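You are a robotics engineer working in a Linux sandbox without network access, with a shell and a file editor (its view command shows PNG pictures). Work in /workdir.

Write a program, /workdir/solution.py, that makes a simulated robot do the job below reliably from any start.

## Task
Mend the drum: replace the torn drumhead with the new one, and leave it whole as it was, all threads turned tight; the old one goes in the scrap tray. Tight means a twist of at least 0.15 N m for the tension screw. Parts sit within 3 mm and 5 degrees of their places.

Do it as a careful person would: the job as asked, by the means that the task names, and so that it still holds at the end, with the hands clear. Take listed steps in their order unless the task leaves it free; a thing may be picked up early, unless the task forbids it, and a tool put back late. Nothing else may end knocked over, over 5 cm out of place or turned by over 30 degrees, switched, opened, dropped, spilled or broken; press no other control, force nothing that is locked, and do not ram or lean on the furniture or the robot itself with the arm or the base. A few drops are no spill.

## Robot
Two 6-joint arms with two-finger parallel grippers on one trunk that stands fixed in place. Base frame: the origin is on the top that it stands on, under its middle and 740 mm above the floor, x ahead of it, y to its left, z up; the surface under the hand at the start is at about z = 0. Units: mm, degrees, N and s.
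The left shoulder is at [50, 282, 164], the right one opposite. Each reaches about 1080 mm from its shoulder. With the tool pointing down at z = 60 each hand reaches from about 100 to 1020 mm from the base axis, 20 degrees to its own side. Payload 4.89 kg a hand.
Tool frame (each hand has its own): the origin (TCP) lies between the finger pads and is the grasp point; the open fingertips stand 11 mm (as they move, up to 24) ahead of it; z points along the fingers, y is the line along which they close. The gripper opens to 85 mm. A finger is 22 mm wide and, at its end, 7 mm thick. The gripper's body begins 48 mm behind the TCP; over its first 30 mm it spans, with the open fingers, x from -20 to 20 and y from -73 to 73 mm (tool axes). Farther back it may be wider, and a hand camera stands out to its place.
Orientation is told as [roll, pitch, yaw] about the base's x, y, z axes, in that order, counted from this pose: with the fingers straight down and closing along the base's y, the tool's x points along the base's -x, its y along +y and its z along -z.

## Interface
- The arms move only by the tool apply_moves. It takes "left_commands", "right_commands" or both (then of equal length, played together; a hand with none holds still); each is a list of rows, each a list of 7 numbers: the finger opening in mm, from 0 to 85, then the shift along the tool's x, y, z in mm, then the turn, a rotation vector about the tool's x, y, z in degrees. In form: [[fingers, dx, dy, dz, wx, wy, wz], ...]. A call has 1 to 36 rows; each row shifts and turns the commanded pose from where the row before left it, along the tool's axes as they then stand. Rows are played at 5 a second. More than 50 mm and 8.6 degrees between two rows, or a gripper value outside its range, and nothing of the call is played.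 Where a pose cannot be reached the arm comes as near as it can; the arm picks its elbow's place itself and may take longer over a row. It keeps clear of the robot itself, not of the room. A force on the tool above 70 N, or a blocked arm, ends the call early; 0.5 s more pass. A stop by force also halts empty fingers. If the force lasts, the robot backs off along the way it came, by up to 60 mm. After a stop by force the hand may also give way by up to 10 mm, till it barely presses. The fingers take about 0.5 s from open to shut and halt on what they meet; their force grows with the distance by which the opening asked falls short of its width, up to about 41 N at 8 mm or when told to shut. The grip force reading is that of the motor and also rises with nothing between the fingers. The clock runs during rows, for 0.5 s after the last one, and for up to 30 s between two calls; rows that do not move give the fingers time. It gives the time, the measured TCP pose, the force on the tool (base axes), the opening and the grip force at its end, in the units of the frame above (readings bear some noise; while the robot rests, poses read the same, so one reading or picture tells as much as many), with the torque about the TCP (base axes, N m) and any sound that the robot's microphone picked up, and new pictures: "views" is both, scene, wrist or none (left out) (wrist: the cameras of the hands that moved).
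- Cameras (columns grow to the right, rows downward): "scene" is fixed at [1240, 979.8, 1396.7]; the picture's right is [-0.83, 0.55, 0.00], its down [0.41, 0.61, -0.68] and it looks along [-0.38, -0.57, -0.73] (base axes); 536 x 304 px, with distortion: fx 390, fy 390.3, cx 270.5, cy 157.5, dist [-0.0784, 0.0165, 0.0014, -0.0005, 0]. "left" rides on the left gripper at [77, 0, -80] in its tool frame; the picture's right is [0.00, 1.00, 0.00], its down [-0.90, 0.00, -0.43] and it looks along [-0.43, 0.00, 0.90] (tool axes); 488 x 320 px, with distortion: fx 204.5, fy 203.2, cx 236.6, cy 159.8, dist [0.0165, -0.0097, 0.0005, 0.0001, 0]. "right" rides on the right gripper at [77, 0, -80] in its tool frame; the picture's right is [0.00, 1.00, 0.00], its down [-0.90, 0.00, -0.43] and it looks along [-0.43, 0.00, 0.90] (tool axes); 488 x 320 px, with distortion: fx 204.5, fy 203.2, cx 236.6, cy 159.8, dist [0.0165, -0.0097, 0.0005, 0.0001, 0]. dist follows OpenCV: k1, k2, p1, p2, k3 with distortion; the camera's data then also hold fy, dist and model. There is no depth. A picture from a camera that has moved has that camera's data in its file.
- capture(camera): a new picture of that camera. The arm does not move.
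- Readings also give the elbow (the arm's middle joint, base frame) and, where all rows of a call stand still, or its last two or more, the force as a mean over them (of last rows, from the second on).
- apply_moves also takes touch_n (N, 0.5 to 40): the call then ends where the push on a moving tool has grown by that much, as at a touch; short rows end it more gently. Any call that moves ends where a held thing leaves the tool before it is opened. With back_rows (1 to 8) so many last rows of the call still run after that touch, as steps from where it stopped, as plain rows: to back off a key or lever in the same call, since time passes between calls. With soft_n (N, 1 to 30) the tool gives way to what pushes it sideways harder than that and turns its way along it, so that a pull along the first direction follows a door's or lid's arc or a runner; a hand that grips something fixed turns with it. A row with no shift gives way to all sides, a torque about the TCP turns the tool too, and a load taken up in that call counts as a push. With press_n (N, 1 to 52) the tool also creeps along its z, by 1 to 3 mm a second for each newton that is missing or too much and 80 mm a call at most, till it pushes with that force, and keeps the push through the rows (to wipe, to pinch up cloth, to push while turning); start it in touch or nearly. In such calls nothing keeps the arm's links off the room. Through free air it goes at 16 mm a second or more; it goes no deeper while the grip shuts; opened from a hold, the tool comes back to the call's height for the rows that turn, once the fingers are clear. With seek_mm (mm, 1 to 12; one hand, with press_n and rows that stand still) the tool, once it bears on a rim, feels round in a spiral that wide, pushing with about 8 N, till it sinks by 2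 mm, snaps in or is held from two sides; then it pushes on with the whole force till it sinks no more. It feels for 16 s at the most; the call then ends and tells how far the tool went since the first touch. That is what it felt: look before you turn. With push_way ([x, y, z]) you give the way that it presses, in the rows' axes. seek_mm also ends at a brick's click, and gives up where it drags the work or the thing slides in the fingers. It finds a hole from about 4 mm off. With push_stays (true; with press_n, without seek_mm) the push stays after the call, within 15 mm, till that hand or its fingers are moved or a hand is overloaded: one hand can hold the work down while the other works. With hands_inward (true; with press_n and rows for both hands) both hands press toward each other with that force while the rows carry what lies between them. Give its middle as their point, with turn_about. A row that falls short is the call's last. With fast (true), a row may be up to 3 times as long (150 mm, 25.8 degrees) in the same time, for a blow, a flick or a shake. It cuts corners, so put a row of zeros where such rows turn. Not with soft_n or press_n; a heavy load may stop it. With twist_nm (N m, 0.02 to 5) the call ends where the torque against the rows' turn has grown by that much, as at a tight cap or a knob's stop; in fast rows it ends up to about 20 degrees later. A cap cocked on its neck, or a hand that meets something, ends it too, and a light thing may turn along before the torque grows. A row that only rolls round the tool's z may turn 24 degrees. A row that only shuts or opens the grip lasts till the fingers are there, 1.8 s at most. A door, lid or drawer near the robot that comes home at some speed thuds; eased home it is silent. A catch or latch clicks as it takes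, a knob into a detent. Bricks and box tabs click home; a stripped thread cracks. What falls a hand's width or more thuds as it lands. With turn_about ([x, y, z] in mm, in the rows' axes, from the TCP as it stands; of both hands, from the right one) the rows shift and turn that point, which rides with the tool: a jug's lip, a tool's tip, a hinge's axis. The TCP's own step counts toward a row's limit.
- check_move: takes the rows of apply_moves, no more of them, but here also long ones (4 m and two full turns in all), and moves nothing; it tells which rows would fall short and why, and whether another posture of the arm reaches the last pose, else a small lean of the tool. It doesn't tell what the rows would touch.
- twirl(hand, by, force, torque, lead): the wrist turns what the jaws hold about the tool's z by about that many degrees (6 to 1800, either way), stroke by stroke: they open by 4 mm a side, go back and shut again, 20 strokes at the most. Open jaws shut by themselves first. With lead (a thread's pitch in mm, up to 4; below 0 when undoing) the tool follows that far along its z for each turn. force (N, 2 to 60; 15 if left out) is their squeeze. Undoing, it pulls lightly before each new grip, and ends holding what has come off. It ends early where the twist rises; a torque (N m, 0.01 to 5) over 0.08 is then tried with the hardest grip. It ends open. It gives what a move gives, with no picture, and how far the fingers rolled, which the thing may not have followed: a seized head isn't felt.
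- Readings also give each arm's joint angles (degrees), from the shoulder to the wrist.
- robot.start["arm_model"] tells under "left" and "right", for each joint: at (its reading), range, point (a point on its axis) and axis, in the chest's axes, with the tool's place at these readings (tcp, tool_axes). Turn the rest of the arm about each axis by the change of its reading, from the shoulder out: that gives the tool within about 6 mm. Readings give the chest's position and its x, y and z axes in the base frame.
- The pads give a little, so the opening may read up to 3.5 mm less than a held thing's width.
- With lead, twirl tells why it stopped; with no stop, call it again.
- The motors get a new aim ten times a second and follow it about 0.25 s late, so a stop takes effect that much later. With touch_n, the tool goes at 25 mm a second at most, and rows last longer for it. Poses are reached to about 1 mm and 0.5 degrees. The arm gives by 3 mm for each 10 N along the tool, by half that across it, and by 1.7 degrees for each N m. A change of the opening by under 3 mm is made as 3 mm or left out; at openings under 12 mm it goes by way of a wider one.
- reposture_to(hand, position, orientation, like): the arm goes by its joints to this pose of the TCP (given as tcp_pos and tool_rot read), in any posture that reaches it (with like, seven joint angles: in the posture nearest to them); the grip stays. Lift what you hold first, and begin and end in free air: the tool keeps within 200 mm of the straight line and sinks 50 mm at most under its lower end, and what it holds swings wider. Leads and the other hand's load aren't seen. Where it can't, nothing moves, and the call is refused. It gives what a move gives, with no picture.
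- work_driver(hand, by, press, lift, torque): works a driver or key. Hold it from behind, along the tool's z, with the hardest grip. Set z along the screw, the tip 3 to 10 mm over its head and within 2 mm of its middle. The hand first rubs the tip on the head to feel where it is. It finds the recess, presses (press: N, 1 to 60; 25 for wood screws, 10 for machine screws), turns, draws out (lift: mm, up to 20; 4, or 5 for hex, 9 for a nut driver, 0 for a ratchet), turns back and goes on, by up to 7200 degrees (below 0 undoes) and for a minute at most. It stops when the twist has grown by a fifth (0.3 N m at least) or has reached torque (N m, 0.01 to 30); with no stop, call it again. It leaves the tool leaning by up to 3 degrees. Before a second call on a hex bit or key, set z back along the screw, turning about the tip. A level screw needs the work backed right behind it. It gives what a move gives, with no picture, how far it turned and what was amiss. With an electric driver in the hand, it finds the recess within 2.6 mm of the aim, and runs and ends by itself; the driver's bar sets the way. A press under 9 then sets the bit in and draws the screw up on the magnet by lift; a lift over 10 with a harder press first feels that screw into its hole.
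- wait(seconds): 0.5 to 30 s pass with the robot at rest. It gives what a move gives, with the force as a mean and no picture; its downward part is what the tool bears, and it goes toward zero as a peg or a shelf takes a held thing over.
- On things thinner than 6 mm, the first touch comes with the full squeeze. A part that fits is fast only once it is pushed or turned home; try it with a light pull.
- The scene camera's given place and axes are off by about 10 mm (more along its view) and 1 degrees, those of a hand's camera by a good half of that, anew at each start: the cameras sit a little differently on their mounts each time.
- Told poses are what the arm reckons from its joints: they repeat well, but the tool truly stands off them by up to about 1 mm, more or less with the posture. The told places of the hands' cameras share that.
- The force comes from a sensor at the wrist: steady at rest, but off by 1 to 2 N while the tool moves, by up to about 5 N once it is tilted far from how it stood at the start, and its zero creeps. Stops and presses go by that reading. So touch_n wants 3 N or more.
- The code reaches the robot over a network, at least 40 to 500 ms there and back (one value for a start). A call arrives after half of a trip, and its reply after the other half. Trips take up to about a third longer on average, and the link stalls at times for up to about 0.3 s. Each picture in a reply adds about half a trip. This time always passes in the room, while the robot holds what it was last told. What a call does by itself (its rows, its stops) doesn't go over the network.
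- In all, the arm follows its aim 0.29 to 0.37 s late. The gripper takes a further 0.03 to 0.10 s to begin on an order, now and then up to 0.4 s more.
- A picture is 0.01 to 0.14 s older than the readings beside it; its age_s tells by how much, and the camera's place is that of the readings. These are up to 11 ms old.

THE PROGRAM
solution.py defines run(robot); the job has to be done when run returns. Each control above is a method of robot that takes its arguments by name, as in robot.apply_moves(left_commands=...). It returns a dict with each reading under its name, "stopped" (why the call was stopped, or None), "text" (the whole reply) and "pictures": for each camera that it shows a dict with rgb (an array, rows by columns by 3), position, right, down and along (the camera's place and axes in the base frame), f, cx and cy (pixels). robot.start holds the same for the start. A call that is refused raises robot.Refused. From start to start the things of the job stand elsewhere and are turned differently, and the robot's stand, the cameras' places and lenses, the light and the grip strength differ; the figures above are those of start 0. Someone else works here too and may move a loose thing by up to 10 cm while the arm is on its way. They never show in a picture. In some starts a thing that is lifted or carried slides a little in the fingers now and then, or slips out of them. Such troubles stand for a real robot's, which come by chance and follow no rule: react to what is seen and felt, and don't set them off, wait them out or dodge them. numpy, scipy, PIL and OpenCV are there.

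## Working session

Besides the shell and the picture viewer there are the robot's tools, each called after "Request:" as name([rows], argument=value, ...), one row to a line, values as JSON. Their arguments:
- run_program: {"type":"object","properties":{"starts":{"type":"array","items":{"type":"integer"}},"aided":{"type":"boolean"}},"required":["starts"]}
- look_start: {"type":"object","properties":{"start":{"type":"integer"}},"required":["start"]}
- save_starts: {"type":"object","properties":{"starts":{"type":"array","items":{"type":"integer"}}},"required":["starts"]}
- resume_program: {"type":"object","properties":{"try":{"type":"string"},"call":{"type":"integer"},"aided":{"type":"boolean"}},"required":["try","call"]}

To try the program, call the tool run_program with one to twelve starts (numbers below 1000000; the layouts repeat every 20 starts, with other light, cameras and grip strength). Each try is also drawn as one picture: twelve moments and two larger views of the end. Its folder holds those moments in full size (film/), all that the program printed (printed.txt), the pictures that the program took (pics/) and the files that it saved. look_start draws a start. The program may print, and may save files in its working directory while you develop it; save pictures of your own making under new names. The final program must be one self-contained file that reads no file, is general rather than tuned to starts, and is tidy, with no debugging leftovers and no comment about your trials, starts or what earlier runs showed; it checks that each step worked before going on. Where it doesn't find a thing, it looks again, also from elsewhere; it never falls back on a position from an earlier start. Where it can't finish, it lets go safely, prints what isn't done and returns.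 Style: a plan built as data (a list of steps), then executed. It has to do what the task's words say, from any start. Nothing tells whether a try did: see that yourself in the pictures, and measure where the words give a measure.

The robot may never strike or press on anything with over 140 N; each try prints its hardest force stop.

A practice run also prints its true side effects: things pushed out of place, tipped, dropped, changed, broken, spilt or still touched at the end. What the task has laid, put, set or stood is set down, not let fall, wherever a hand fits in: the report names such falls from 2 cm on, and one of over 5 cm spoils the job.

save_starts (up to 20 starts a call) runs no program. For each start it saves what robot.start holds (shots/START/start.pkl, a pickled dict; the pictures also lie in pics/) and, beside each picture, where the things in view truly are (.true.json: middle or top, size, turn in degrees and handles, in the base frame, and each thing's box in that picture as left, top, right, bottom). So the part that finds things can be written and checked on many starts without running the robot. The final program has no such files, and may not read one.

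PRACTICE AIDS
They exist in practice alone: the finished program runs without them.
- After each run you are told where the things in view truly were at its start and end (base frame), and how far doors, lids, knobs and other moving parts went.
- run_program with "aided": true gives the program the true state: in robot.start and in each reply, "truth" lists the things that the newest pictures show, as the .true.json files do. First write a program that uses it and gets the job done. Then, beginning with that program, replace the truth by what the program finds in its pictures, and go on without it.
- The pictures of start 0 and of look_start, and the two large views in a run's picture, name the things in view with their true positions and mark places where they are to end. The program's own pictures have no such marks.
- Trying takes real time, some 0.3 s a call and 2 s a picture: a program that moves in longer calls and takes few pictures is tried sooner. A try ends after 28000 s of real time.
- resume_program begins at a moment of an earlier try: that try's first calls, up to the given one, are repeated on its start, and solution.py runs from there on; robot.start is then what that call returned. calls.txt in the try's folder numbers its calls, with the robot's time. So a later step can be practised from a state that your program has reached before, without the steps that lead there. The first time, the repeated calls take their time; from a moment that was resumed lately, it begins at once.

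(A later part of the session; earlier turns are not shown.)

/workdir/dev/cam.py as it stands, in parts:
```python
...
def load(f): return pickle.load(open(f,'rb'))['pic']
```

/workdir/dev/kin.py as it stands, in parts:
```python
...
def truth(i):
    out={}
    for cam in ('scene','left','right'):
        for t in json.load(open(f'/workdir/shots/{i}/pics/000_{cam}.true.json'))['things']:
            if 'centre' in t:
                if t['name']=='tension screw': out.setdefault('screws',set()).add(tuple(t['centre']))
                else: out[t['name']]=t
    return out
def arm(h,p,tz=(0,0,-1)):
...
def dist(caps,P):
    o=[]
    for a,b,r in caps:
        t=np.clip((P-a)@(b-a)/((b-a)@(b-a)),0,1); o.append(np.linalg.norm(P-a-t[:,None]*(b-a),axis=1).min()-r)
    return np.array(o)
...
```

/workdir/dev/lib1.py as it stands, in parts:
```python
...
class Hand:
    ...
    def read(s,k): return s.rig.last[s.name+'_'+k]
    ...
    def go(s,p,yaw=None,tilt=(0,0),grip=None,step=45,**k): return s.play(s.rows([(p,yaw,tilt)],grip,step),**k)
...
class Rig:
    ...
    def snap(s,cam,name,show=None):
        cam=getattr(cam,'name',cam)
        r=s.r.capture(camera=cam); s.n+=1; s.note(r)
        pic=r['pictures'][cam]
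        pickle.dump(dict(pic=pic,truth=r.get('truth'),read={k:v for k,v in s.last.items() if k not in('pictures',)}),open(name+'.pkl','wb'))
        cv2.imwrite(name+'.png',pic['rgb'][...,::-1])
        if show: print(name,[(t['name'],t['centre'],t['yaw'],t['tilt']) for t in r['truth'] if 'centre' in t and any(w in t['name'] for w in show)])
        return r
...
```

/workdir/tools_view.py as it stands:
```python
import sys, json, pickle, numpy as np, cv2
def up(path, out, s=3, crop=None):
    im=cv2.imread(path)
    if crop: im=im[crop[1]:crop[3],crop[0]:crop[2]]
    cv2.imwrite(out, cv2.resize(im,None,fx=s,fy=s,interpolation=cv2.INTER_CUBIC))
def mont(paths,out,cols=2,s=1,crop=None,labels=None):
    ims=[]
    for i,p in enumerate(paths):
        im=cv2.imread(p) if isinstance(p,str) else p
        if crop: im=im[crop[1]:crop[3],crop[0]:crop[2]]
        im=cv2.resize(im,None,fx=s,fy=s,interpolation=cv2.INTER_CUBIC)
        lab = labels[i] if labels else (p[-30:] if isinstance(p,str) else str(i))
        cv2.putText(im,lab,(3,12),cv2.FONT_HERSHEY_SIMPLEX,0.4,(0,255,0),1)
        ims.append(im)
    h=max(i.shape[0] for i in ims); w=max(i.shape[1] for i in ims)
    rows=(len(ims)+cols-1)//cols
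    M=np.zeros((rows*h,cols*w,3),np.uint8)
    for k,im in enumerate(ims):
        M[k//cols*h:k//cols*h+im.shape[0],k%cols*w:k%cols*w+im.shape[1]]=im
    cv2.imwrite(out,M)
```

View /workdir/v/a.png

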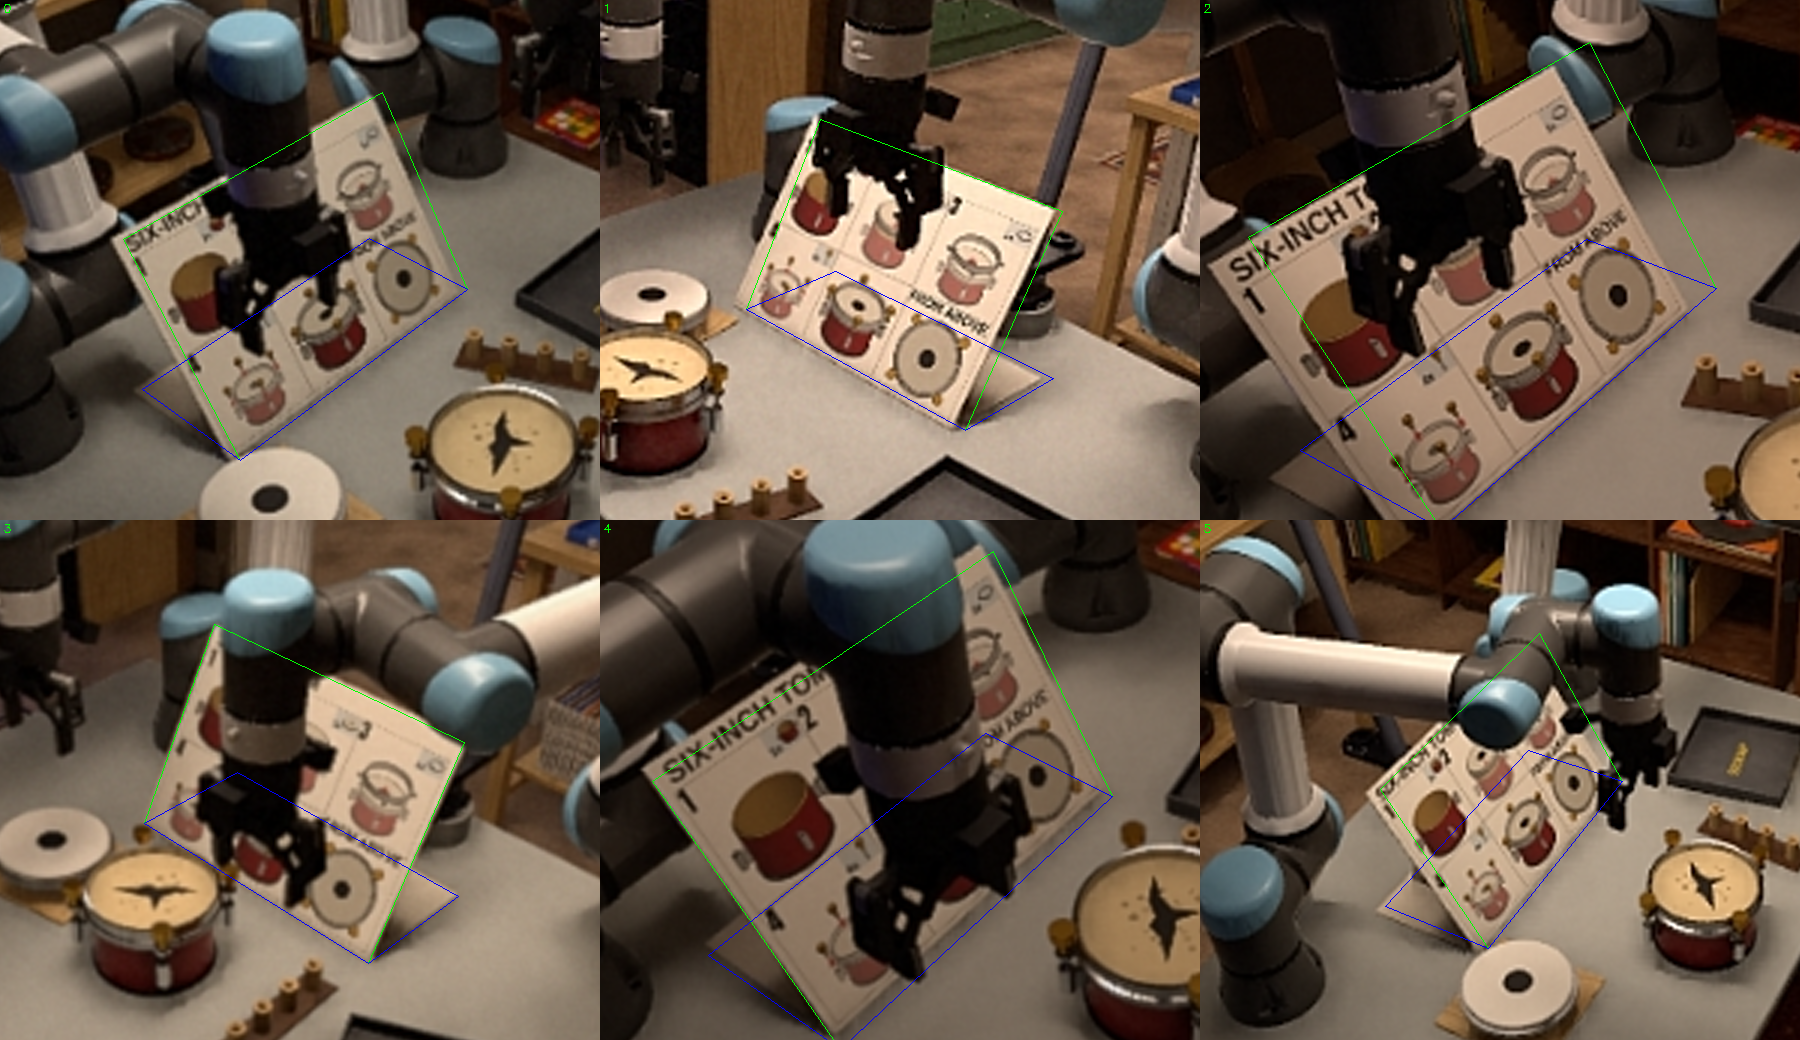

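```bash
cd /workdir; python3 - <<'EOF'
import sys; sys.path.insert(0,'dev')
from kin import *
import kin
def leaf_pts(c,yaw=90):
    a=np.radians(yaw-90); u=np.array([np.cos(a),np.sin(a),0]); v=np.array([-np.sin(a),np.cos(a),0])
    return np.array([np.array([c[0],c[1],0])+u*(96-141*t)+v*w+[0,0,265*t] for t in np.linspace(0,1,30) for w in np.linspace(-210,210,43)])
for ly in(-75,-152):
  P=leaf_pts([200,ly])
  for z in(52,250):
    print('leaflet y',ly,'z',z); ys=range(-600,-149,50)
    print('    ',*[f'{y:5d}' for y in ys])
    for x in range(330,720,50):
        print(x,'',*[f"{dist(arm('right',[x,y,z])[0],P).min():5.0f}" if arm('right',[x,y,z]) else '    X' for y in ys])
print(dist(arm('right',[500,-400,300])[0],leaf_pts([200,-75])))
for i in range(20):
    T=truth(i); s=pickle.load(open(f'shots/{i}/start.pkl','rb'))
    if 'drum leaflet' not in T: continue
    P=leaf_pts(T['drum leaflet']['centre'],T['drum leaflet']['yaw']); nh=at=np.array([*T['new drumhead']['centre'][:2],52.])
    dg=lambda a:np.array([np.cos(np.radians(a)),np.sin(np.radians(a)),0])
    print(i,T['drum leaflet']['centre'][1],nh[:2],'start',round(dist(arm('right',s['right_tcp_pos'])[0],P).min()),[(a,round(dist(arm('right',nh-90*dg(a))[0],P).min()),round(dist(arm('left',nh+90*dg(a))[0],P).min())) for a in(60,90,120,150,180)])
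EOF
```

```text
leaflet y -75 z 52
      -600  -550  -500  -450  -400  -350  -300  -250  -200  -150
330     -1   -20   -25    -7    17    40    41    41    45    50
380     -5   -19   -22    -9    11    31    50    65    78    87
430     -8   -20   -22   -11     5    22    38    52    63    72
480    -11   -20   -23   -15    -1    13    27    39    49    57
530    -13   -20   -25   -19    -9     4    16    26    35    42
580    -14   -21   -26   -24   -16    -6     4    14    21    28
630    -15   -21   -27   -29   -24   -16    -7     1     7    13
680    -16   -22   -27   -33   -32   -27   -19   -12    -7    -3
leaflet y -75 z 250
      -600  -550  -500  -450  -400  -350  -300  -250  -200  -150
330    -32   -27    -7    13    30    51    75    97   113   125
380    -28   -21    -4    15    35    54    72    88   102   112
430    -25   -19    -4    13    31    49    64    78    90    99
480    -23   -19    -6     9    25    41    55    67    78    86
530    -23   -20   -10     4    18    32    44    55    64    71
580    -22   -22   -15    -3     9    21    32    42    50    56
630    -21   -25   -20   -11    -1    10    20    28    35    40
680    -21   -26   -26   -20   -11    -2     6    13    19    22
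leaflet y -152 z 52
      -600  -550  -500  -450  -400  -350  -300  -250  -200  -150
330    -45   -46   -29    -7    17    33    37    41    45    51
380    -48   -44   -28    -9    11    31    49    65    78    87
430    -45   -44   -29   -12     5    22    38    52    63    72
480    -47   -44   -31   -17    -2    13    27    39    49    57
530    -47   -46   -35   -22    -9     4    16    26    35    42
580    -47   -47   -39   -28   -17    -6     4    14    22    28
630    -49   -47   -44   -36   -26   -16    -7     1     7    13
680    -46   -46   -45   -44   -35   -27   -19   -12    -7    -3
leaflet y -152 z 250
      -600  -550  -500  -450  -400  -350  -300  -250  -200  -150
330    -45   -28    -7    10    29    52    75    97   112   124
380    -39   -23    -4    15    35    54    72    88   102   112
430    -36   -21    -4    13    31    48    64    78    90    99
480    -36   -22    -7     9    25    41    55    67    78    86
530    -38   -25   -11     4    18    32    44    55    64    71
580    -41   -29   -16    -3     9    21    32    42    50    56
630    -46   -35   -23   -12    -1    10    20    28    35    40
680    -46   -41   -32   -21   -12    -2     6    13    19    22
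[ 24.43516586 286.6825007  299.33166671 343.03190202 343.26363485
 339.05355702]
2 -75.0 [ 412. -318.] start 58 [(60, 14, 74), (90, 4, 98), (120, 3, 87), (150, 8, 58), (180, 17, 54)]
3 -60.0 [ 429. -341.] start 74 [(60, 9, 53), (90, 2, 78), (120, 1, 93), (150, 5, 74), (180, 13, 82)]
4 -86.0 [ 428. -323.] start 67 [(60, 15, 65), (90, 6, 89), (120, 4, 98), (150, 8, 68), (180, 18, 61)]
5 8.0 [ 444. -227.] start 98 [(60, 75, 58), (90, 65, 76), (120, 61, 90), (150, 60, 85), (180, 62, 76)]
7 -111.0 [ 427. -371.] start 74 [(60, -14, 54), (90, -21, 83), (120, -21, 97), (150, -15, 77), (180, -4, 73)]
8 -152.0 [ 409. -390.] start 66 [(60, -11, 70), (90, -17, 101), (120, -15, 80), (150, -8, 51), (180, 3, 45)]
9 -29.0 [ 445. -214.] start 72 [(60, 51, 73), (90, 39, 93), (120, 33, 107), (150, 32, 92), (180, 35, 82)]
10 -25.0 [ 403. -285.] start 80 [(60, 42, 72), (90, 34, 93), (120, 32, 79), (150, 34, 51), (180, 41, 54)]
12 -98.0 [ 445. -325.] start 58 [(60, 1, 66), (90, -8, 91), (120, -10, 105), (150, -6, 93), (180, 3, 84)]
14 -88.0 [ 410. -338.] start 70 [(60, 10, 66), (90, 1, 91), (120, 1, 83), (150, 6, 53), (180, 16, 52)]
15 -75.0 [ 442. -311.] start 39 [(60, 13, 63), (90, 3, 88), (120, 1, 102), (150, 4, 85), (180, 13, 77)]
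16 -82.0 [ 446. -343.] start 60 [(60, 0, 48), (90, -9, 75), (120, -10, 90), (150, -6, 89), (180, 4, 74)]
18 -43.0 [ 407. -337.] start 65 [(60, 10, 60), (90, 6, 83), (120, 6, 89), (150, 9, 67), (180, 16, 81)]
```

```bash
cd /workdir; cat > dev/e6.py <<'EOF'
def run(robot):
    g=Rig(robot)
    g.L.go([520,150,360],135)
    g.snap('left','l0',['leaflet'])
    for i,p in enumerate([[500,-250,300],[500,-300,300],[500,-350,300],[500,-375,300],[500,-400,300],[500,-425,300],[500,-450,300],[500,-475,300],[500,-500,300],[500,-350,300]]):
        g.R.go(p,0); print(g.R.read('joint angles')); g.snap('left',f'l{i+1}',['leaflet'])
    g.R.go([560,-330,330],0)
    g.L.go([420,200,330],125,(0,-25)); g.snap('left','b0',['leaflet'])
    g.L.go([330,300,200],-110,(0,-30)); g.snap('left','b1',['leaflet'])
EOF
cat dev/lib1.py dev/e6.py > solution.py
```

```text
(no output)
```

Request:
run_program(starts=[0,8], aided=true)

```text
start 0: the program ran to its end; ended at 26 s after 27 calls; force stops 0; side effects: none; picture: runs/007_start0/film.png
truly, at the start (base frame, mm): small drum middle [576.0, -76.0, 50.0], turned 91.0 degrees; new drumhead middle [446.0, -312.0, 40.0], turned 84.0 degrees; drum hoop middle [576.0, -76.0, 102.0], turned 91.0 degrees; tension screw middle [506.0, -9.0, 94.0], turned 91.0 degrees; tension screw middle [509.0, -145.0, 94.0], turned 91.0 degrees; tension screw middle [645.0, -142.0, 94.0], turned 91.0 degrees; tension screw middle [642.0, -6.0, 94.0], turned 91.0 degrees; torn drumhead middle [576.0, -76.0, 92.0], turned 91.0 degrees; scrap tray top [468.0, 286.0, 5.0], turned 83.0 degrees; scrap tray middle [468.0, 286.0, 14.0], turned 83.0 degrees; screw stand middle [466.0, 64.0, 23.0], turned 81.0 degrees; drumhead stand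 middle [446.0, -312.0, 24.0], turned 84.0 degrees
truly, at the end (base frame, mm): small drum middle [576.0, -76.0, 50.0], turned 91.0 degrees; new drumhead middle [446.0, -312.0, 40.0], turned 84.0 degrees; drum hoop middle [576.0, -76.0, 102.0], turned 91.0 degrees; tension screw middle [506.0, -9.0, 94.0], turned 91.0 degrees; tension screw middle [509.0, -145.0, 94.0], turned 91.0 degrees; tension screw middle [645.0, -142.0, 94.0], turned 91.0 degrees; tension screw middle [642.0, -6.0, 94.0], turned 91.0 degrees; torn drumhead middle [576.0, -76.0, 92.0], turned 91.0 degrees; scrap tray top [468.0, 286.0, 5.0], turned 83.0 degrees; scrap tray middle [468.0, 286.0, 14.0], turned 83.0 degrees; screw stand middle [466.0, 64.0, 23.0], turned 81.0 degrees; drumhead stand middle [446.0, -312.0, 24.0], turned 84.0 degrees; drum leaflet middle [218.0, -84.0, 133.0], turned 95.0 degrees
] [0.0, -0.1, 135.2] err [0.2, -0.1, -0.5] F [-0.5, -0.1, 0.6] T [0.0, -0.06, 0.0] o 85.2 0.0
l0 []
#3  t=5.6 r [500.0, -249.7, 299.2] [-0.1, -0.1, -0.1] err [0.0, 0.3, -0.8] F [0.1, -0.7, 0.4] T [0.12, 0.01, 0.0] o 85.2 0.0
[4.7, -5.0, 0.0, 101.7, 96.8, 90.1, 4.8]
l1 [('drum leaflet', [200.0, -75.0, 133.0], 90.0, 0)]
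#5  t=6.9 r [499.9, -299.7, 299.9] [0.1, 0.0, -0.1] err [-0.1, 0.3, -0.1] F [0.0, 0.2, -0.1] T [-0.01, 0.02, 0.0] o 85.2 0.0
[-1.8, -7.3, 0.0, 103.7, 96.4, 89.9, -1.8]
l2 [('drum leaflet', [200.0, -75.0, 133.0], 90.0, 0)]
#7  t=8.2 r [499.9, -349.9, 300.1] [0.1, 0.0, -0.1] err [-0.1, 0.1, 0.1] F [0.1, 0.3, -0.1] T [-0.03, 0.03, 0.0] o 85.2 0.1
[-8.5, -8.8, 0.0, 104.9, 96.1, 89.9, -8.4]
l3 []
#9  t=9.2 r [500.1, -375.1, 299.8] [0.1, 0.0, -0.1] err [0.1, -0.1, -0.2] F [0.0, 0.3, -0.2] T [-0.04, 0.01, 0.0] o 85.2 0.0
[-11.9, -9.2, 0.0, 105.3, 96.1, 89.9, -11.8]
l4 []
#11  t=10.3 r [499.5, -399.8, 299.9] [0.1, 0.0, -0.1] err [-0.5, 0.2, -0.1] F [0.0, 0.5, 0.0] T [-0.06, 0.02, 0.0] o 85.2 0.0
[-15.1, -9.6, 0.0, 105.6, 96.0, 89.9, -15.0]
l5 []
#13  t=11.4 r [500.5, -425.3, 299.6] [0.1, 0.0, -0.1] err [0.5, -0.3, -0.4] F [-0.3, 0.2, 0.2] T [-0.03, -0.03, 0.01] o 85.2 0.2
[-18.4, -9.5, 0.0, 105.6, 96.0, 89.9, -18.3]
l6 []
#15  t=12.5 r [499.6, -449.5, 299.8] [0.1, 0.0, -0.1] err [-0.4, 0.5, -0.2] F [0.2, 0.3, 0.4] T [-0.03, 0.04, 0.01] o 85.2 0.1
[-21.6, -9.5, 0.0, 105.5, 96.0, 89.9, -21.5]
l7 []
#17  t=13.6 r [500.2, -474.9, 299.9] [0.1, 0.0, -0.1] err [0.2, 0.1, -0.1] F [-0.3, 0.6, 0.1] T [-0.08, -0.04, 0.01] o 85.2 0.1
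[-24.7, -9.1, 0.0, 105.2, 96.1, 89.9, -24.6]
l8 []
#19  t=14.7 r [500.0, -499.8, 300.0] [0.1, 0.0, -0.1] err [0.0, 0.2, 0.0] F [0.3, 0.4, -0.2] T [-0.05, 0.05, 0.0] o 85.2 0.1
[-27.7, -8.5, 0.0, 104.7, 96.2, 89.9, -27.6]
l9 []
#21  t=16.4 r [500.2, -349.6, 300.3] [-0.2, 0.0, -0.1] err [0.2, 0.4, 0.3] F [0.1, -0.3, -0.2] T [0.06, 0.0, 0.0] o 85.2 0.0
[-8.3, -8.7, 0.0, 104.8, 96.1, 90.2, -8.2]
l10 [('drum leaflet', [218.0, -84.0, 133.0], 95.0, 0)]
#23  t=17.7 r [560.0, -329.2, 330.2] [-0.1, 0.1, -0.1] err [0.0, 0.8, 0.2] F [0.0, 0.0, 0.0] T [0.01, 0.0, 0.01] o 85.2 0.0
#24  t=19.2 l [420.4, 199.9, 329.5] [0.0, -24.8, 125.1] err [0.4, -0.1, -0.5] F [-1.4, 0.3, 0.7] T [-0.08, -0.21, -0.08] o 85.2 0.0
b0 [('drum leaflet', [218.0, -84.0, 133.0], 95.0, 0)]
#26  t=26.0 l [330.4, 299.7, 199.0] [0.0, -30.1, -110.2] err [0.4, -0.3, -1.0] F [1.0, 0.3, -0.7] T [-0.07, 0.14, -0.05] o 85.2 0.1
b1 [('drum leaflet', [218.0, -84.0, 133.0], 95.0, 0)]

start 8: the program ran to its end; ended at 29 s after 27 calls; force stops 0; side effects: none; picture: runs/007_start8/film.png
truly, at the start (base frame, mm): small drum middle [585.0, -147.0, 50.0], turned 133.0 degrees; new drumhead middle [409.0, -390.0, 40.0], turned 88.0 degrees; drum hoop middle [585.0, -147.0, 102.0], turned 133.0 degrees; tension screw middle [489.0, -144.0, 94.0], turned 133.0 degrees; tension screw middle [581.0, -243.0, 94.0], turned 133.0 degrees; tension screw middle [681.0, -151.0, 94.0], turned 133.0 degrees; tension screw middle [588.0, -52.0, 94.0], turned 133.0 degrees; torn drumhead middle [585.0, -147.0, 92.0], turned 133.0 degrees; scrap tray top [457.0, 214.0, 5.0], turned 107.0 degrees; drumhead stand middle [409.0, -390.0, 24.0], turned 88.0 degrees; drum leaflet middle [205.0, -152.0, 133.0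], turned 90.0 degrees; screw stand middle [560.0, 13.0, 23.0], turned 91.0 degrees; scrap tray middle [457.0, 214.0, 14.0], turned 107.0 degrees
truly, at the end (base frame, mm): small drum middle [585.0, -147.0, 50.0], turned 133.0 degrees; new drumhead middle [437.0, -397.0, 40.0], turned 85.0 degrees; drum hoop middle [585.0, -147.0, 102.0], turned 133.0 degrees; tension screw middle [489.0, -144.0, 94.0], turned 133.0 degrees; tension screw middle [581.0, -243.0, 94.0], turned 133.0 degrees; tension screw middle [681.0, -151.0, 94.0], turned 133.0 degrees; tension screw middle [588.0, -52.0, 94.0], turned 133.0 degrees; torn drumhead middle [585.0, -147.0, 92.0], turned 133.0 degrees; scrap tray top [457.0, 214.0, 5.0], turned 107.0 degrees; scrap tray middle [457.0, 214.0, 14.0], turned 107.0 degrees; drumhead stand middle [441.0, -398.0, 24.0], turned 85.0 degrees; screw stand middle [560.0, 13.0, 23.0], turned 91.0 degrees; drum leaflet middle [236.0, -167.0, 133.0], turned 96.0 degrees
('drum leaflet', [205.0, -152.0, 133.0], 90.0, 0)]
#7  t=8.5 r [500.0, -350.0, 300.4] [0.2, 0.0, -0.1] err [0.0, 0.0, 0.4] F [-0.1, -0.2, 0.4] T [0.01, -0.02, 0.01] o 85.1 0.2
[-8.6, -8.8, 0.0, 104.9, 96.1, 89.8, -8.5]
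l3 [('drum leaflet', [206.0, -152.0, 133.0], 90.0, 0)]
#9  t=9.9 r [500.3, -374.9, 299.9] [0.1, 0.0, 0.0] err [0.3, 0.1, -0.1] F [0.4, 0.6, -0.4] T [-0.09, 0.07, 0.0] o 85.1 0.0 the right upper arm leant on something, up to 10 N
[-11.9, -9.2, 0.0, 105.3, 96.0, 89.9, -11.8]
l4 [('drum leaflet', [211.0, -154.0, 133.0], 91.0, 0)]
#11  t=11.2 r [499.6, -400.2, 299.9] [0.2, 0.0, 0.0] err [-0.4, -0.2, -0.1] F [0.2, 0.1, 0.4] T [-0.01, 0.03, 0.0] o 85.1 0.1 the right upper arm leant on something, up to 4 N
[-15.2, -9.6, 0.0, 105.6, 96.0, 89.8, -15.2]
l5 [('drum leaflet', [217.0, -156.0, 133.0], 92.0, 0)]
#13  t=12.6 r [500.4, -425.0, 299.9] [0.1, 0.0, 0.0] err [0.4, 0.0, -0.1] F [0.2, -0.1, 0.0] T [0.01, 0.03, 0.01] o 85.1 0.1 the right upper arm leant on something, up to 12 N
[-18.5, -9.5, 0.0, 105.6, 96.0, 89.9, -18.4]
l6 [('drum leaflet', [222.0, -159.0, 133.0], 93.0, 0)]
#15  t=14.1 r [500.2, -450.0, 300.0] [0.1, 0.0, 0.0] err [0.2, 0.0, 0.0] F [0.1, 0.5, 0.4] T [-0.07, 0.02, 0.01] o 85.1 0.1 the right upper arm leant on something, up to 5 N
[-21.7, -9.4, 0.0, 105.4, 96.0, 89.9, -21.6]
l7 [('drum leaflet', [227.0, -162.0, 133.0], 94.0, 0)]
#17  t=15.5 r [499.7, -475.0, 299.9] [0.1, 0.0, 0.0] err [-0.3, 0.0, -0.1] F [-0.5, -0.2, 0.3] T [0.03, -0.07, 0.0] o 85.1 0.0
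[-24.8, -9.1, 0.0, 105.2, 96.1, 89.9, -24.8]
l8 []
#19  t=16.8 r [500.0, -499.8, 300.0] [0.1, 0.0, 0.0] err [0.0, 0.2, 0.0] F [-0.2, 0.5, -0.2] T [-0.07, -0.02, 0.01] o 85.1 0.0 the right upper arm leant on something, up to 7 N
[-27.8, -8.5, 0.0, 104.7, 96.1, 89.9, -27.8]
l9 []
#21  t=18.7 r [500.1, -349.0, 300.3] [-0.2, 0.0, -0.1] err [0.1, 1.0, 0.3] F [0.1, -0.7, 0.3] T [0.11, 0.01, 0.0] o 85.1 0.0
[-8.2, -8.7, 0.0, 104.8, 96.1, 90.2, -8.2]
l10 [('drum leaflet', [236.0, -167.0, 133.0], 96.0, 0)]
#23  t=20.2 r [560.1, -329.4, 329.5] [0.0, 0.1, 0.0] err [0.1, 0.6, -0.5] F [0.0, -0.4, 0.4] T [0.04, 0.0, 0.0] o 85.1 0.0
#24  t=21.8 l [419.6, 200.2, 329.4] [0.2, -24.9, 124.8] err [-0.4, 0.2, -0.6] F [-1.1, 0.4, 0.9] T [-0.11, -0.09, -0.07] o 85.1 0.1
b0 [('drum leaflet', [236.0, -167.0, 133.0], 96.0, 0)]
#26  t=28.6 l [329.9, 300.0, 198.8] [0.0, -30.1, -110.1] err [-0.1, 0.0, -1.2] F [-0.3, -0.5, 0.8] T [0.08, -0.02, 0.0] o 85.1 0.0
b1 [('drum leaflet', [236.0, -167.0, 133.0], 96.0, 0)]
```

```bash
cd /workdir; for r in $(ls -d runs/* | tail -2); do echo $r; stat -c '%y' $r/l0.png $r/film.png; cat $r/printed.txt | sed -E 's/ err .* o [0-9.]+ [0-9.]+//' | cut -c1-200 | paste -sd' ' | sed 's/#/\n#/g'; done
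```

```text
runs/007_start0
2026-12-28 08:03:51.100073481 +0000
1970-01-01 00:00:00.000000000 +0000

#1  t=4.1 l [520.2, 149.9, 359.5] [0.0, -0.1, 135.2] l0 [] 
#3  t=5.6 r [500.0, -249.7, 299.2] [-0.1, -0.1, -0.1] [4.7, -5.0, 0.0, 101.7, 96.8, 90.1, 4.8] l1 [('drum leaflet', [200.0, -75.0, 133.0], 90.0, 0)] 
#5  t=6.9 r [499.9, -299.7, 299.9] [0.1, 0.0, -0.1] [-1.8, -7.3, 0.0, 103.7, 96.4, 89.9, -1.8] l2 [('drum leaflet', [200.0, -75.0, 133.0], 90.0, 0)] 
#7  t=8.2 r [499.9, -349.9, 300.1] [0.1, 0.0, -0.1] [-8.5, -8.8, 0.0, 104.9, 96.1, 89.9, -8.4] l3 [] 
#9  t=9.2 r [500.1, -375.1, 299.8] [0.1, 0.0, -0.1] [-11.9, -9.2, 0.0, 105.3, 96.1, 89.9, -11.8] l4 [] 
#11  t=10.3 r [499.5, -399.8, 299.9] [0.1, 0.0, -0.1] [-15.1, -9.6, 0.0, 105.6, 96.0, 89.9, -15.0] l5 [] 
#13  t=11.4 r [500.5, -425.3, 299.6] [0.1, 0.0, -0.1] [-18.4, -9.5, 0.0, 105.6, 96.0, 89.9, -18.3] l6 [] 
#15  t=12.5 r [499.6, -449.5, 299.8] [0.1, 0.0, -0.1] [-21.6, -9.5, 0.0, 105.5, 96.0, 89.9, -21.5] l7 [] 
#17  t=13.6 r [500.2, -474.9, 299.9] [0.1, 0.0, -0.1] [-24.7, -9.1, 0.0, 105.2, 96.1, 89.9, -24.6] l8 [] 
#19  t=14.7 r [500.0, -499.8, 300.0] [0.1, 0.0, -0.1] [-27.7, -8.5, 0.0, 104.7, 96.2, 89.9, -27.6] l9 [] 
#21  t=16.4 r [500.2, -349.6, 300.3] [-0.2, 0.0, -0.1] [-8.3, -8.7, 0.0, 104.8, 96.1, 90.2, -8.2] l10 [('drum leaflet', [218.0, -84.0, 133.0], 95.0, 0)] 
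#23  t=17.7 r [560.0, -329.2, 330.2] [-0.1, 0.1, -0.1] 
#24  t=19.2 l [420.4, 199.9, 329.5] [0.0, -24.8, 125.1] b0 [('drum leaflet', [218.0, -84.0, 133.0], 95.0, 0)] 
#26  t=26.0 l [330.4, 299.7, 199.0] [0.0, -30.1, -110.2] b1 [('drum leaflet', [218.0, -84.0, 133.0], 95.0, 0)]
runs/007_start8
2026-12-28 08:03:50.648298958 +0000
1970-01-01 00:00:00.000000000 +0000

#1  t=4.1 l [520.0, 150.5, 359.3] [0.1, 0.0, 135.2] l0 [('drum leaflet', [205.0, -152.0, 133.0], 90.0, 0)] 
#3  t=5.5 r [499.5, -249.7, 300.2] [-0.1, 0.1, -0.1] [4.7, -5.0, 0.0, 101.6, 96.5, 90.1, 4.8] l1 [('drum leaflet', [205.0, -152.0, 133.0], 90.0, 0)] 
#5  t=7.0 r [500.0, -299.3, 300.4] [0.2, 0.0, 0.0] [-1.8, -7.3, 0.0, 103.6, 96.4, 89.8, -1.8] l2 [('drum leaflet', [205.0, -152.0, 133.0], 90.0, 0)] 
#7  t=8.5 r [500.0, -350.0, 300.4] [0.2, 0.0, -0.1] [-8.6, -8.8, 0.0, 104.9, 96.1, 89.8, -8.5] l3 [('drum leaflet', [206.0, -152.0, 133.0], 90.0, 0)] 
#9  t=9.9 r [500.3, -374.9, 299.9] [0.1, 0.0, 0.0] the right upper arm leant on something, up to 10 N [-11.9, -9.2, 0.0, 105.3, 96.0, 89.9, -11.8] l4 [('drum leaflet', [211.0, -154.0, 133.0], 91.0, 0)] 
#11  t=11.2 r [499.6, -400.2, 299.9] [0.2, 0.0, 0.0] the right upper arm leant on something, up to 4 N [-15.2, -9.6, 0.0, 105.6, 96.0, 89.8, -15.2] l5 [('drum leaflet', [217.0, -156.0, 133.0], 92.0, 0)] 
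#13  t=12.6 r [500.4, -425.0, 299.9] [0.1, 0.0, 0.0] the right upper arm leant on something, up to 12 N [-18.5, -9.5, 0.0, 105.6, 96.0, 89.9, -18.4] l6 [('drum leaflet', [222.0, -159.0, 133.0], 93.0, 0)] 
#15  t=14.1 r [500.2, -450.0, 300.0] [0.1, 0.0, 0.0] the right upper arm leant on something, up to 5 N [-21.7, -9.4, 0.0, 105.4, 96.0, 89.9, -21.6] l7 [('drum leaflet', [227.0, -162.0, 133.0], 94.0, 0)] 
#17  t=15.5 r [499.7, -475.0, 299.9] [0.1, 0.0, 0.0] [-24.8, -9.1, 0.0, 105.2, 96.1, 89.9, -24.8] l8 [] 
#19  t=16.8 r [500.0, -499.8, 300.0] [0.1, 0.0, 0.0] the right upper arm leant on something, up to 7 N [-27.8, -8.5, 0.0, 104.7, 96.1, 89.9, -27.8] l9 [] 
#21  t=18.7 r [500.1, -349.0, 300.3] [-0.2, 0.0, -0.1] [-8.2, -8.7, 0.0, 104.8, 96.1, 90.2, -8.2] l10 [('drum leaflet', [236.0, -167.0, 133.0], 96.0, 0)] 
#23  t=20.2 r [560.1, -329.4, 329.5] [0.0, 0.1, 0.0] 
#24  t=21.8 l [419.6, 200.2, 329.4] [0.2, -24.9, 124.8] b0 [('drum leaflet', [236.0, -167.0, 133.0], 96.0, 0)] 
#26  t=28.6 l [329.9, 300.0, 198.8] [0.0, -30.1, -110.1] b1 [('drum leaflet', [236.0, -167.0, 133.0], 96.0, 0)]
```

```bash
cd /workdir; python3 - <<'EOF'
from tools_view import *
import glob
mont(['runs/007_start0/b1.png','runs/007_start8/b1.png','runs/007_start8/l3.png','runs/007_start8/l9.png'],'v/a.png',2,1.6)
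EOF
```

```text
(no output)
```

View /workdir/v/a.png

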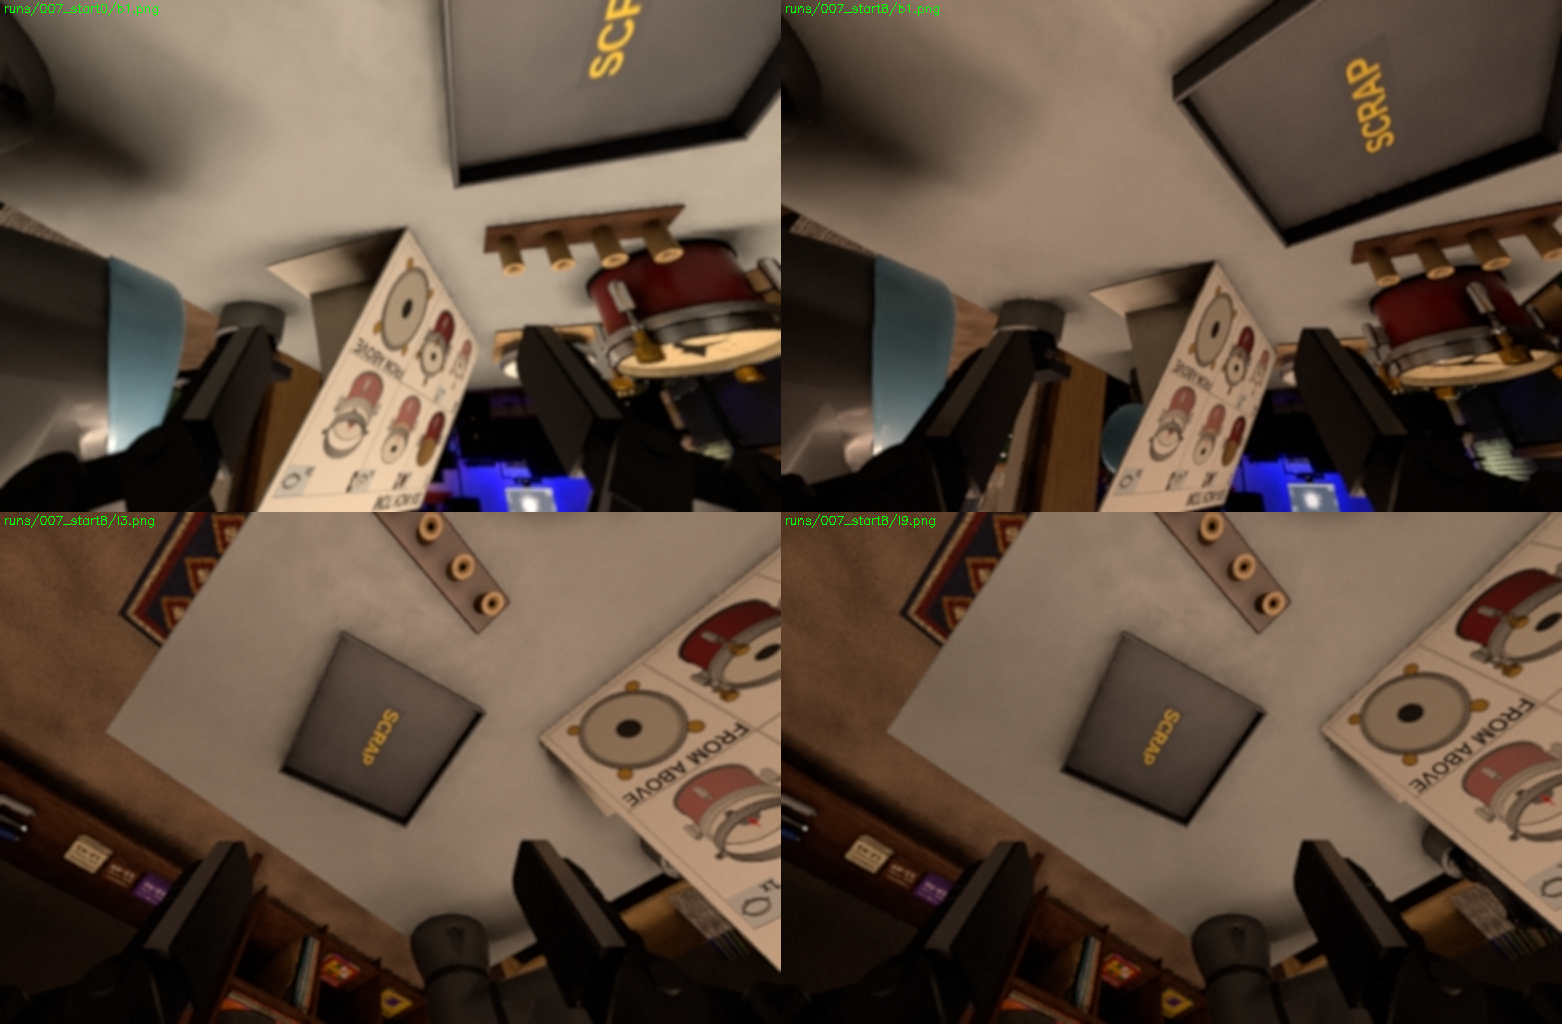

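```bash
cd /workdir; cat > dev/e7.py <<'EOF'
def run(robot):
    g=Rig(robot)
    g.L.go([420,200,330],125,(0,-25)); g.snap('left','b0',['leaflet'])
    y=-310
    g.R.go([620,y,250],0,grip=0)
    for i,(x,z) in enumerate([(620,100),(620,40),(640,40),(660,40),(680,40),(695,40),(710,40),(725,40),(740,40),(755,40)]):
        g.R.go([x,y,z],0,step=20); print(g.R.read('joint angles')); g.snap('left',f'l{i+1}',['leaflet'])
    g.R.go([620,y,250],0); g.snap('left',f'l{i+2}',['leaflet'])
EOF
cat dev/lib1.py dev/e7.py > solution.py
```

```text
(no output)
```

Request:
run_program(starts=[0,7], aided=true)

```text
start 0: the program ran to its end; ended at 21 s after 25 calls; force stops 0; side effects: none; picture: runs/008_start0/film.png
truly, at the start (base frame, mm): small drum middle [576.0, -76.0, 50.0], turned 91.0 degrees; new drumhead middle [446.0, -312.0, 40.0], turned 84.0 degrees; drum hoop middle [576.0, -76.0, 102.0], turned 91.0 degrees; tension screw middle [506.0, -9.0, 94.0], turned 91.0 degrees; tension screw middle [509.0, -145.0, 94.0], turned 91.0 degrees; tension screw middle [645.0, -142.0, 94.0], turned 91.0 degrees; tension screw middle [642.0, -6.0, 94.0], turned 91.0 degrees; torn drumhead middle [576.0, -76.0, 92.0], turned 91.0 degrees; scrap tray top [468.0, 286.0, 5.0], turned 83.0 degrees; scrap tray middle [468.0, 286.0, 14.0], turned 83.0 degrees; screw stand middle [466.0, 64.0, 23.0], turned 81.0 degrees; drumhead stand middle [446.0, -312.0, 24.0], turned 84.0 degrees
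truly, at the end (base frame, mm): small drum middle [576.0, -76.0, 50.0], turned 91.0 degrees; new drumhead middle [446.0, -312.0, 40.0], turned 84.0 degrees; drum hoop middle [576.0, -76.0, 102.0], turned 91.0 degrees; tension screw middle [506.0, -9.0, 94.0], turned 91.0 degrees; tension screw middle [509.0, -145.0, 94.0], turned 91.0 degrees; tension screw middle [645.0, -142.0, 94.0], turned 91.0 degrees; tension screw middle [642.0, -6.0, 94.0], turned 91.0 degrees; torn drumhead middle [576.0, -76.0, 92.0], turned 91.0 degrees; scrap tray top [468.0, 286.0, 5.0], turned 83.0 degrees; drumhead stand middle [446.0, -312.0, 24.0], turned 84.0 degrees; scrap tray middle [468.0, 286.0, 14.0], turned 83.0 degrees; screw stand middle [466.0, 64.0, 23.0], turned 81.0 degrees; drum leaflet middle [229.0, -76.0, 133.0], turned 97.0 degrees
02, 0.0] o 0.0 33.1 the right upper arm leant on something, up to 8 N
[-2.4, 23.9, 0.0, 109.8, 133.5, 90.0, -2.3]
l2 [('drum leaflet', [207.0, -77.0, 133.0], 92.0, 0)]
#8  t=10.5 r [640.4, -309.9, 39.6] [0.0, 0.2, -0.1] err [0.4, 0.1, -0.4] F [-0.4, 0.4, 0.0] T [-0.05, -0.08, 0.0] o 0.0 32.9 the right upper arm leant on something, up to 6 N
[-2.4, 26.0, 0.0, 106.3, 132.1, 90.0, -2.3]
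l3 [('drum leaflet', [210.0, -77.0, 133.0], 92.0, 0)]
#10  t=11.7 r [659.9, -310.2, 39.7] [0.0, 0.2, -0.1] err [-0.1, -0.2, -0.3] F [-0.1, 0.2, -0.1] T [-0.03, -0.01, -0.01] o 0.0 32.9 the right upper arm leant on something, up to 5 N
[-2.3, 28.1, 0.0, 102.9, 130.8, 90.0, -2.2]
l4 [('drum leaflet', [213.0, -77.0, 133.0], 93.0, 0)]
#12  t=12.8 r [680.5, -309.5, 39.4] [0.0, 0.2, -0.1] err [0.5, 0.5, -0.6] F [-0.2, -0.2, -0.3] T [0.04, -0.02, 0.0] o 0.0 33.7 the right upper arm leant on something, up to 7 N
[-2.2, 30.2, 0.0, 99.2, 129.2, 90.0, -2.1]
l5 [('drum leaflet', [216.0, -78.0, 133.0], 94.0, 0)]
#14  t=13.9 r [695.0, -309.9, 40.1] [0.0, 0.2, -0.1] err [0.0, 0.1, 0.1] F [-0.7, -0.2, 0.0] T [0.03, -0.11, 0.0] o 0.0 32.5 the right upper arm leant on something, up to 7 N
[-2.2, 31.8, 0.0, 96.6, 128.1, 90.0, -2.1]
l6 [('drum leaflet', [217.0, -78.0, 133.0], 94.0, 0)]
#16  t=15.0 r [710.0, -310.4, 39.6] [0.0, 0.2, -0.1] err [0.0, -0.4, -0.4] F [-0.2, 0.0, 0.1] T [0.01, -0.01, 0.02] o 0.0 32.7 the right upper arm leant on something, up to 21 N
[-2.1, 33.4, 0.0, 93.8, 127.1, 90.0, -2.0]
l7 [('drum leaflet', [229.0, -76.0, 133.0], 97.0, 0)]
#18  t=16.1 r [725.0, -309.9, 39.7] [0.0, 0.2, -0.1] err [0.0, 0.1, -0.3] F [-0.4, 0.0, -0.2] T [0.0, -0.05, 0.0] o 0.0 32.7
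[-2.1, 35.0, 0.0, 90.9, 125.7, 90.0, -2.0]
l8 [('drum leaflet', [229.0, -76.0, 133.0], 97.0, 0)]
#20  t=17.2 r [739.5, -310.1, 39.8] [0.0, 0.2, -0.1] err [-0.5, -0.1, -0.2] F [-0.2, 0.4, -0.3] T [-0.05, -0.04, -0.01] o 0.0 33.0
[-2.0, 36.6, 0.0, 88.0, 124.5, 90.0, -1.9]
l9 [('drum leaflet', [229.0, -76.0, 133.0], 97.0, 0)]
#22  t=18.3 r [755.2, -309.3, 40.4] [0.0, 0.1, -0.1] err [0.2, 0.7, 0.4] F [-0.7, -0.1, -0.5] T [0.02, -0.11, -0.01] o 0.0 33.3 the right upper arm leant on something, up to 12 N
[-1.9, 38.3, 0.0, 84.9, 123.1, 90.0, -1.8]
l10 [('drum leaflet', [229.0, -76.0, 133.0], 97.0, 0)]
#24  t=20.5 r [619.3, -310.0, 250.0] [0.0, -0.1, -0.1] err [-0.7, 0.0, 0.0] F [0.2, 0.0, -0.3] T [0.03, 0.03, 0.0] o 0.0 32.7 the right upper arm leant on something, up to 13 N
l11 [('drum leaflet', [229.0, -76.0, 133.0], 97.0, 0)]

start 7: the program ran to its end; ended at 22 s after 25 calls; force stops 0; side effects: none; picture: runs/008_start7/film.png
truly, at the start (base frame, mm): small drum middle [619.0, -139.0, 50.0], turned 86.0 degrees; new drumhead middle [427.0, -371.0, 40.0], turned 100.0 degrees; drum hoop middle [619.0, -139.0, 102.0], turned 86.0 degrees; tension screw middle [556.0, -67.0, 94.0], turned 86.0 degrees; tension screw middle [547.0, -202.0, 94.0], turned 86.0 degrees; tension screw middle [683.0, -211.0, 94.0], turned 86.0 degrees; tension screw middle [691.0, -75.0, 94.0], turned 86.0 degrees; torn drumhead middle [619.0, -139.0, 92.0], turned 86.0 degrees; scrap tray top [457.0, 230.0, 5.0], turned 96.0 degrees; drumhead stand middle [427.0, -371.0, 24.0], turned 100.0 degrees; drum leaflet middle [198.0, -111.0, 133.0], turned 89.0 degrees; scrap tray middle [457.0, 230.0, 14.0], turned 96.0 degrees; screw stand middle [465.0, 14.0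, 23.0], turned 107.0 degrees
truly, at the end (base frame, mm): small drum middle [619.0, -139.0, 50.0], turned 86.0 degrees; new drumhead middle [468.0, -375.0, 40.0], turned 92.0 degrees; drum hoop middle [619.0, -139.0, 102.0], turned 86.0 degrees; tension screw middle [556.0, -67.0, 94.0], turned 86.0 degrees; tension screw middle [547.0, -202.0, 94.0], turned 86.0 degrees; tension screw middle [683.0, -211.0, 94.0], turned 86.0 degrees; tension screw middle [691.0, -75.0, 94.0], turned 86.0 degrees; torn drumhead middle [619.0, -139.0, 92.0], turned 86.0 degrees; scrap tray top [457.0, 230.0, 5.0], turned 96.0 degrees; drumhead stand middle [491.0, -381.0, 24.0], turned 75.0 degrees; scrap tray middle [457.0, 230.0, 14.0], turned 96.0 degrees; screw stand middle [465.0, 14.0, 23.0], turned 107.0 degrees; drum leaflet middle [283.0, -107.0, 133.0], turned 102.0 degrees
0, 0)]
#8  t=11.4 r [639.3, -310.2, 39.4] [0.0, 0.1, -0.1] err [-0.7, -0.2, -0.6] F [0.2, 1.0, -0.1] T [-0.16, 0.05, 0.01] o 0.0 35.7
[-2.4, 25.9, 0.0, 106.5, 132.3, 90.0, -2.3]
l3 [('drum leaflet', [212.0, -114.0, 133.0], 92.0, 0)]
#10  t=12.6 r [659.2, -309.8, 39.5] [0.0, 0.2, -0.1] err [-0.8, 0.2, -0.5] F [0.3, 0.9, -0.1] T [-0.13, 0.04, 0.0] o 0.0 35.5 the right upper arm leant on something, up to 7 N
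[-2.3, 28.0, 0.0, 103.1, 130.9, 90.0, -2.2]
l4 [('drum leaflet', [215.0, -114.0, 133.0], 93.0, 0)]
#12  t=13.7 r [679.4, -309.7, 39.7] [0.0, 0.2, -0.1] err [-0.6, 0.3, -0.3] F [-0.1, 0.4, -0.6] T [-0.05, 0.0, -0.04] o 0.0 35.8 the right upper arm leant on something, up to 9 N
[-2.2, 30.1, 0.0, 99.4, 129.4, 90.0, -2.1]
l5 [('drum leaflet', [217.0, -114.0, 133.0], 93.0, 0)]
#14  t=14.9 r [694.4, -309.9, 40.2] [0.0, 0.1, 0.0] err [-0.6, 0.1, 0.2] F [-0.1, 0.8, -0.3] T [-0.15, -0.01, 0.0] o 0.0 35.5 the right upper arm leant on something, up to 24 N
[-2.2, 31.7, 0.0, 96.8, 128.3, 90.0, -2.1]
l6 [('drum leaflet', [217.0, -114.0, 133.0], 93.0, 0)]
#16  t=16.0 r [709.8, -309.6, 41.2] [-0.1, 0.0, 0.0] err [-0.2, 0.4, 1.2] F [0.3, 0.5, -0.6] T [-0.08, 0.04, 0.0] o 0.0 35.4 the right upper arm leant on something, up to 40 N hardest press of base, trunk or arm so far: 40 N
[-2.1, 33.2, 0.0, 93.9, 127.1, 90.0, -2.1]
l7 [('drum leaflet', [217.0, -114.0, 133.0], 93.0, 0)]
#18  t=17.2 r [724.6, -309.7, 39.3] [0.0, 0.2, -0.1] err [-0.4, 0.3, -0.7] F [0.5, 0.8, 0.1] T [-0.13, 0.05, -0.01] o 0.0 35.8 the right upper arm leant on something, up to 55 N hardest press of base, trunk or arm so far: 53 N
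[-2.0, 35.0, 0.0, 91.0, 125.9, 90.0, -2.0]
l8 [('drum leaflet', [283.0, -107.0, 133.0], 102.0, 0)]
#20  t=18.3 r [739.4, -310.1, 38.9] [0.0, 0.2, -0.1] err [-0.6, -0.1, -1.1] F [-0.1, 0.8, -0.4] T [-0.14, -0.01, -0.01] o 0.0 35.8 hardest press of base, trunk or arm so far: 53 N
[-2.0, 36.7, 0.0, 88.1, 124.6, 90.0, -2.0]
l9 [('drum leaflet', [283.0, -107.0, 133.0], 102.0, 0)]
#22  t=19.5 r [754.4, -310.0, 39.6] [0.0, 0.1, -0.1] err [-0.6, 0.0, -0.4] F [0.2, 0.1, -0.1] T [-0.02, 0.04, -0.03] o 0.0 36.2 hardest press of base, trunk or arm so far: 53 N
[-2.0, 38.3, 0.0, 85.1, 123.3, 90.0, -1.9]
l10 [('drum leaflet', [283.0, -107.0, 133.0], 102.0, 0)]
#24  t=21.6 r [619.9, -310.1, 249.0] [0.0, 0.0, -0.1] err [-0.1, -0.1, -1.0] F [0.3, 0.7, -0.3] T [-0.11, 0.04, -0.02] o 0.0 35.9 hardest press of base, trunk or arm so far: 53 N
l11 [('drum leaflet', [283.0, -107.0, 133.0], 102.0, 0)]
```

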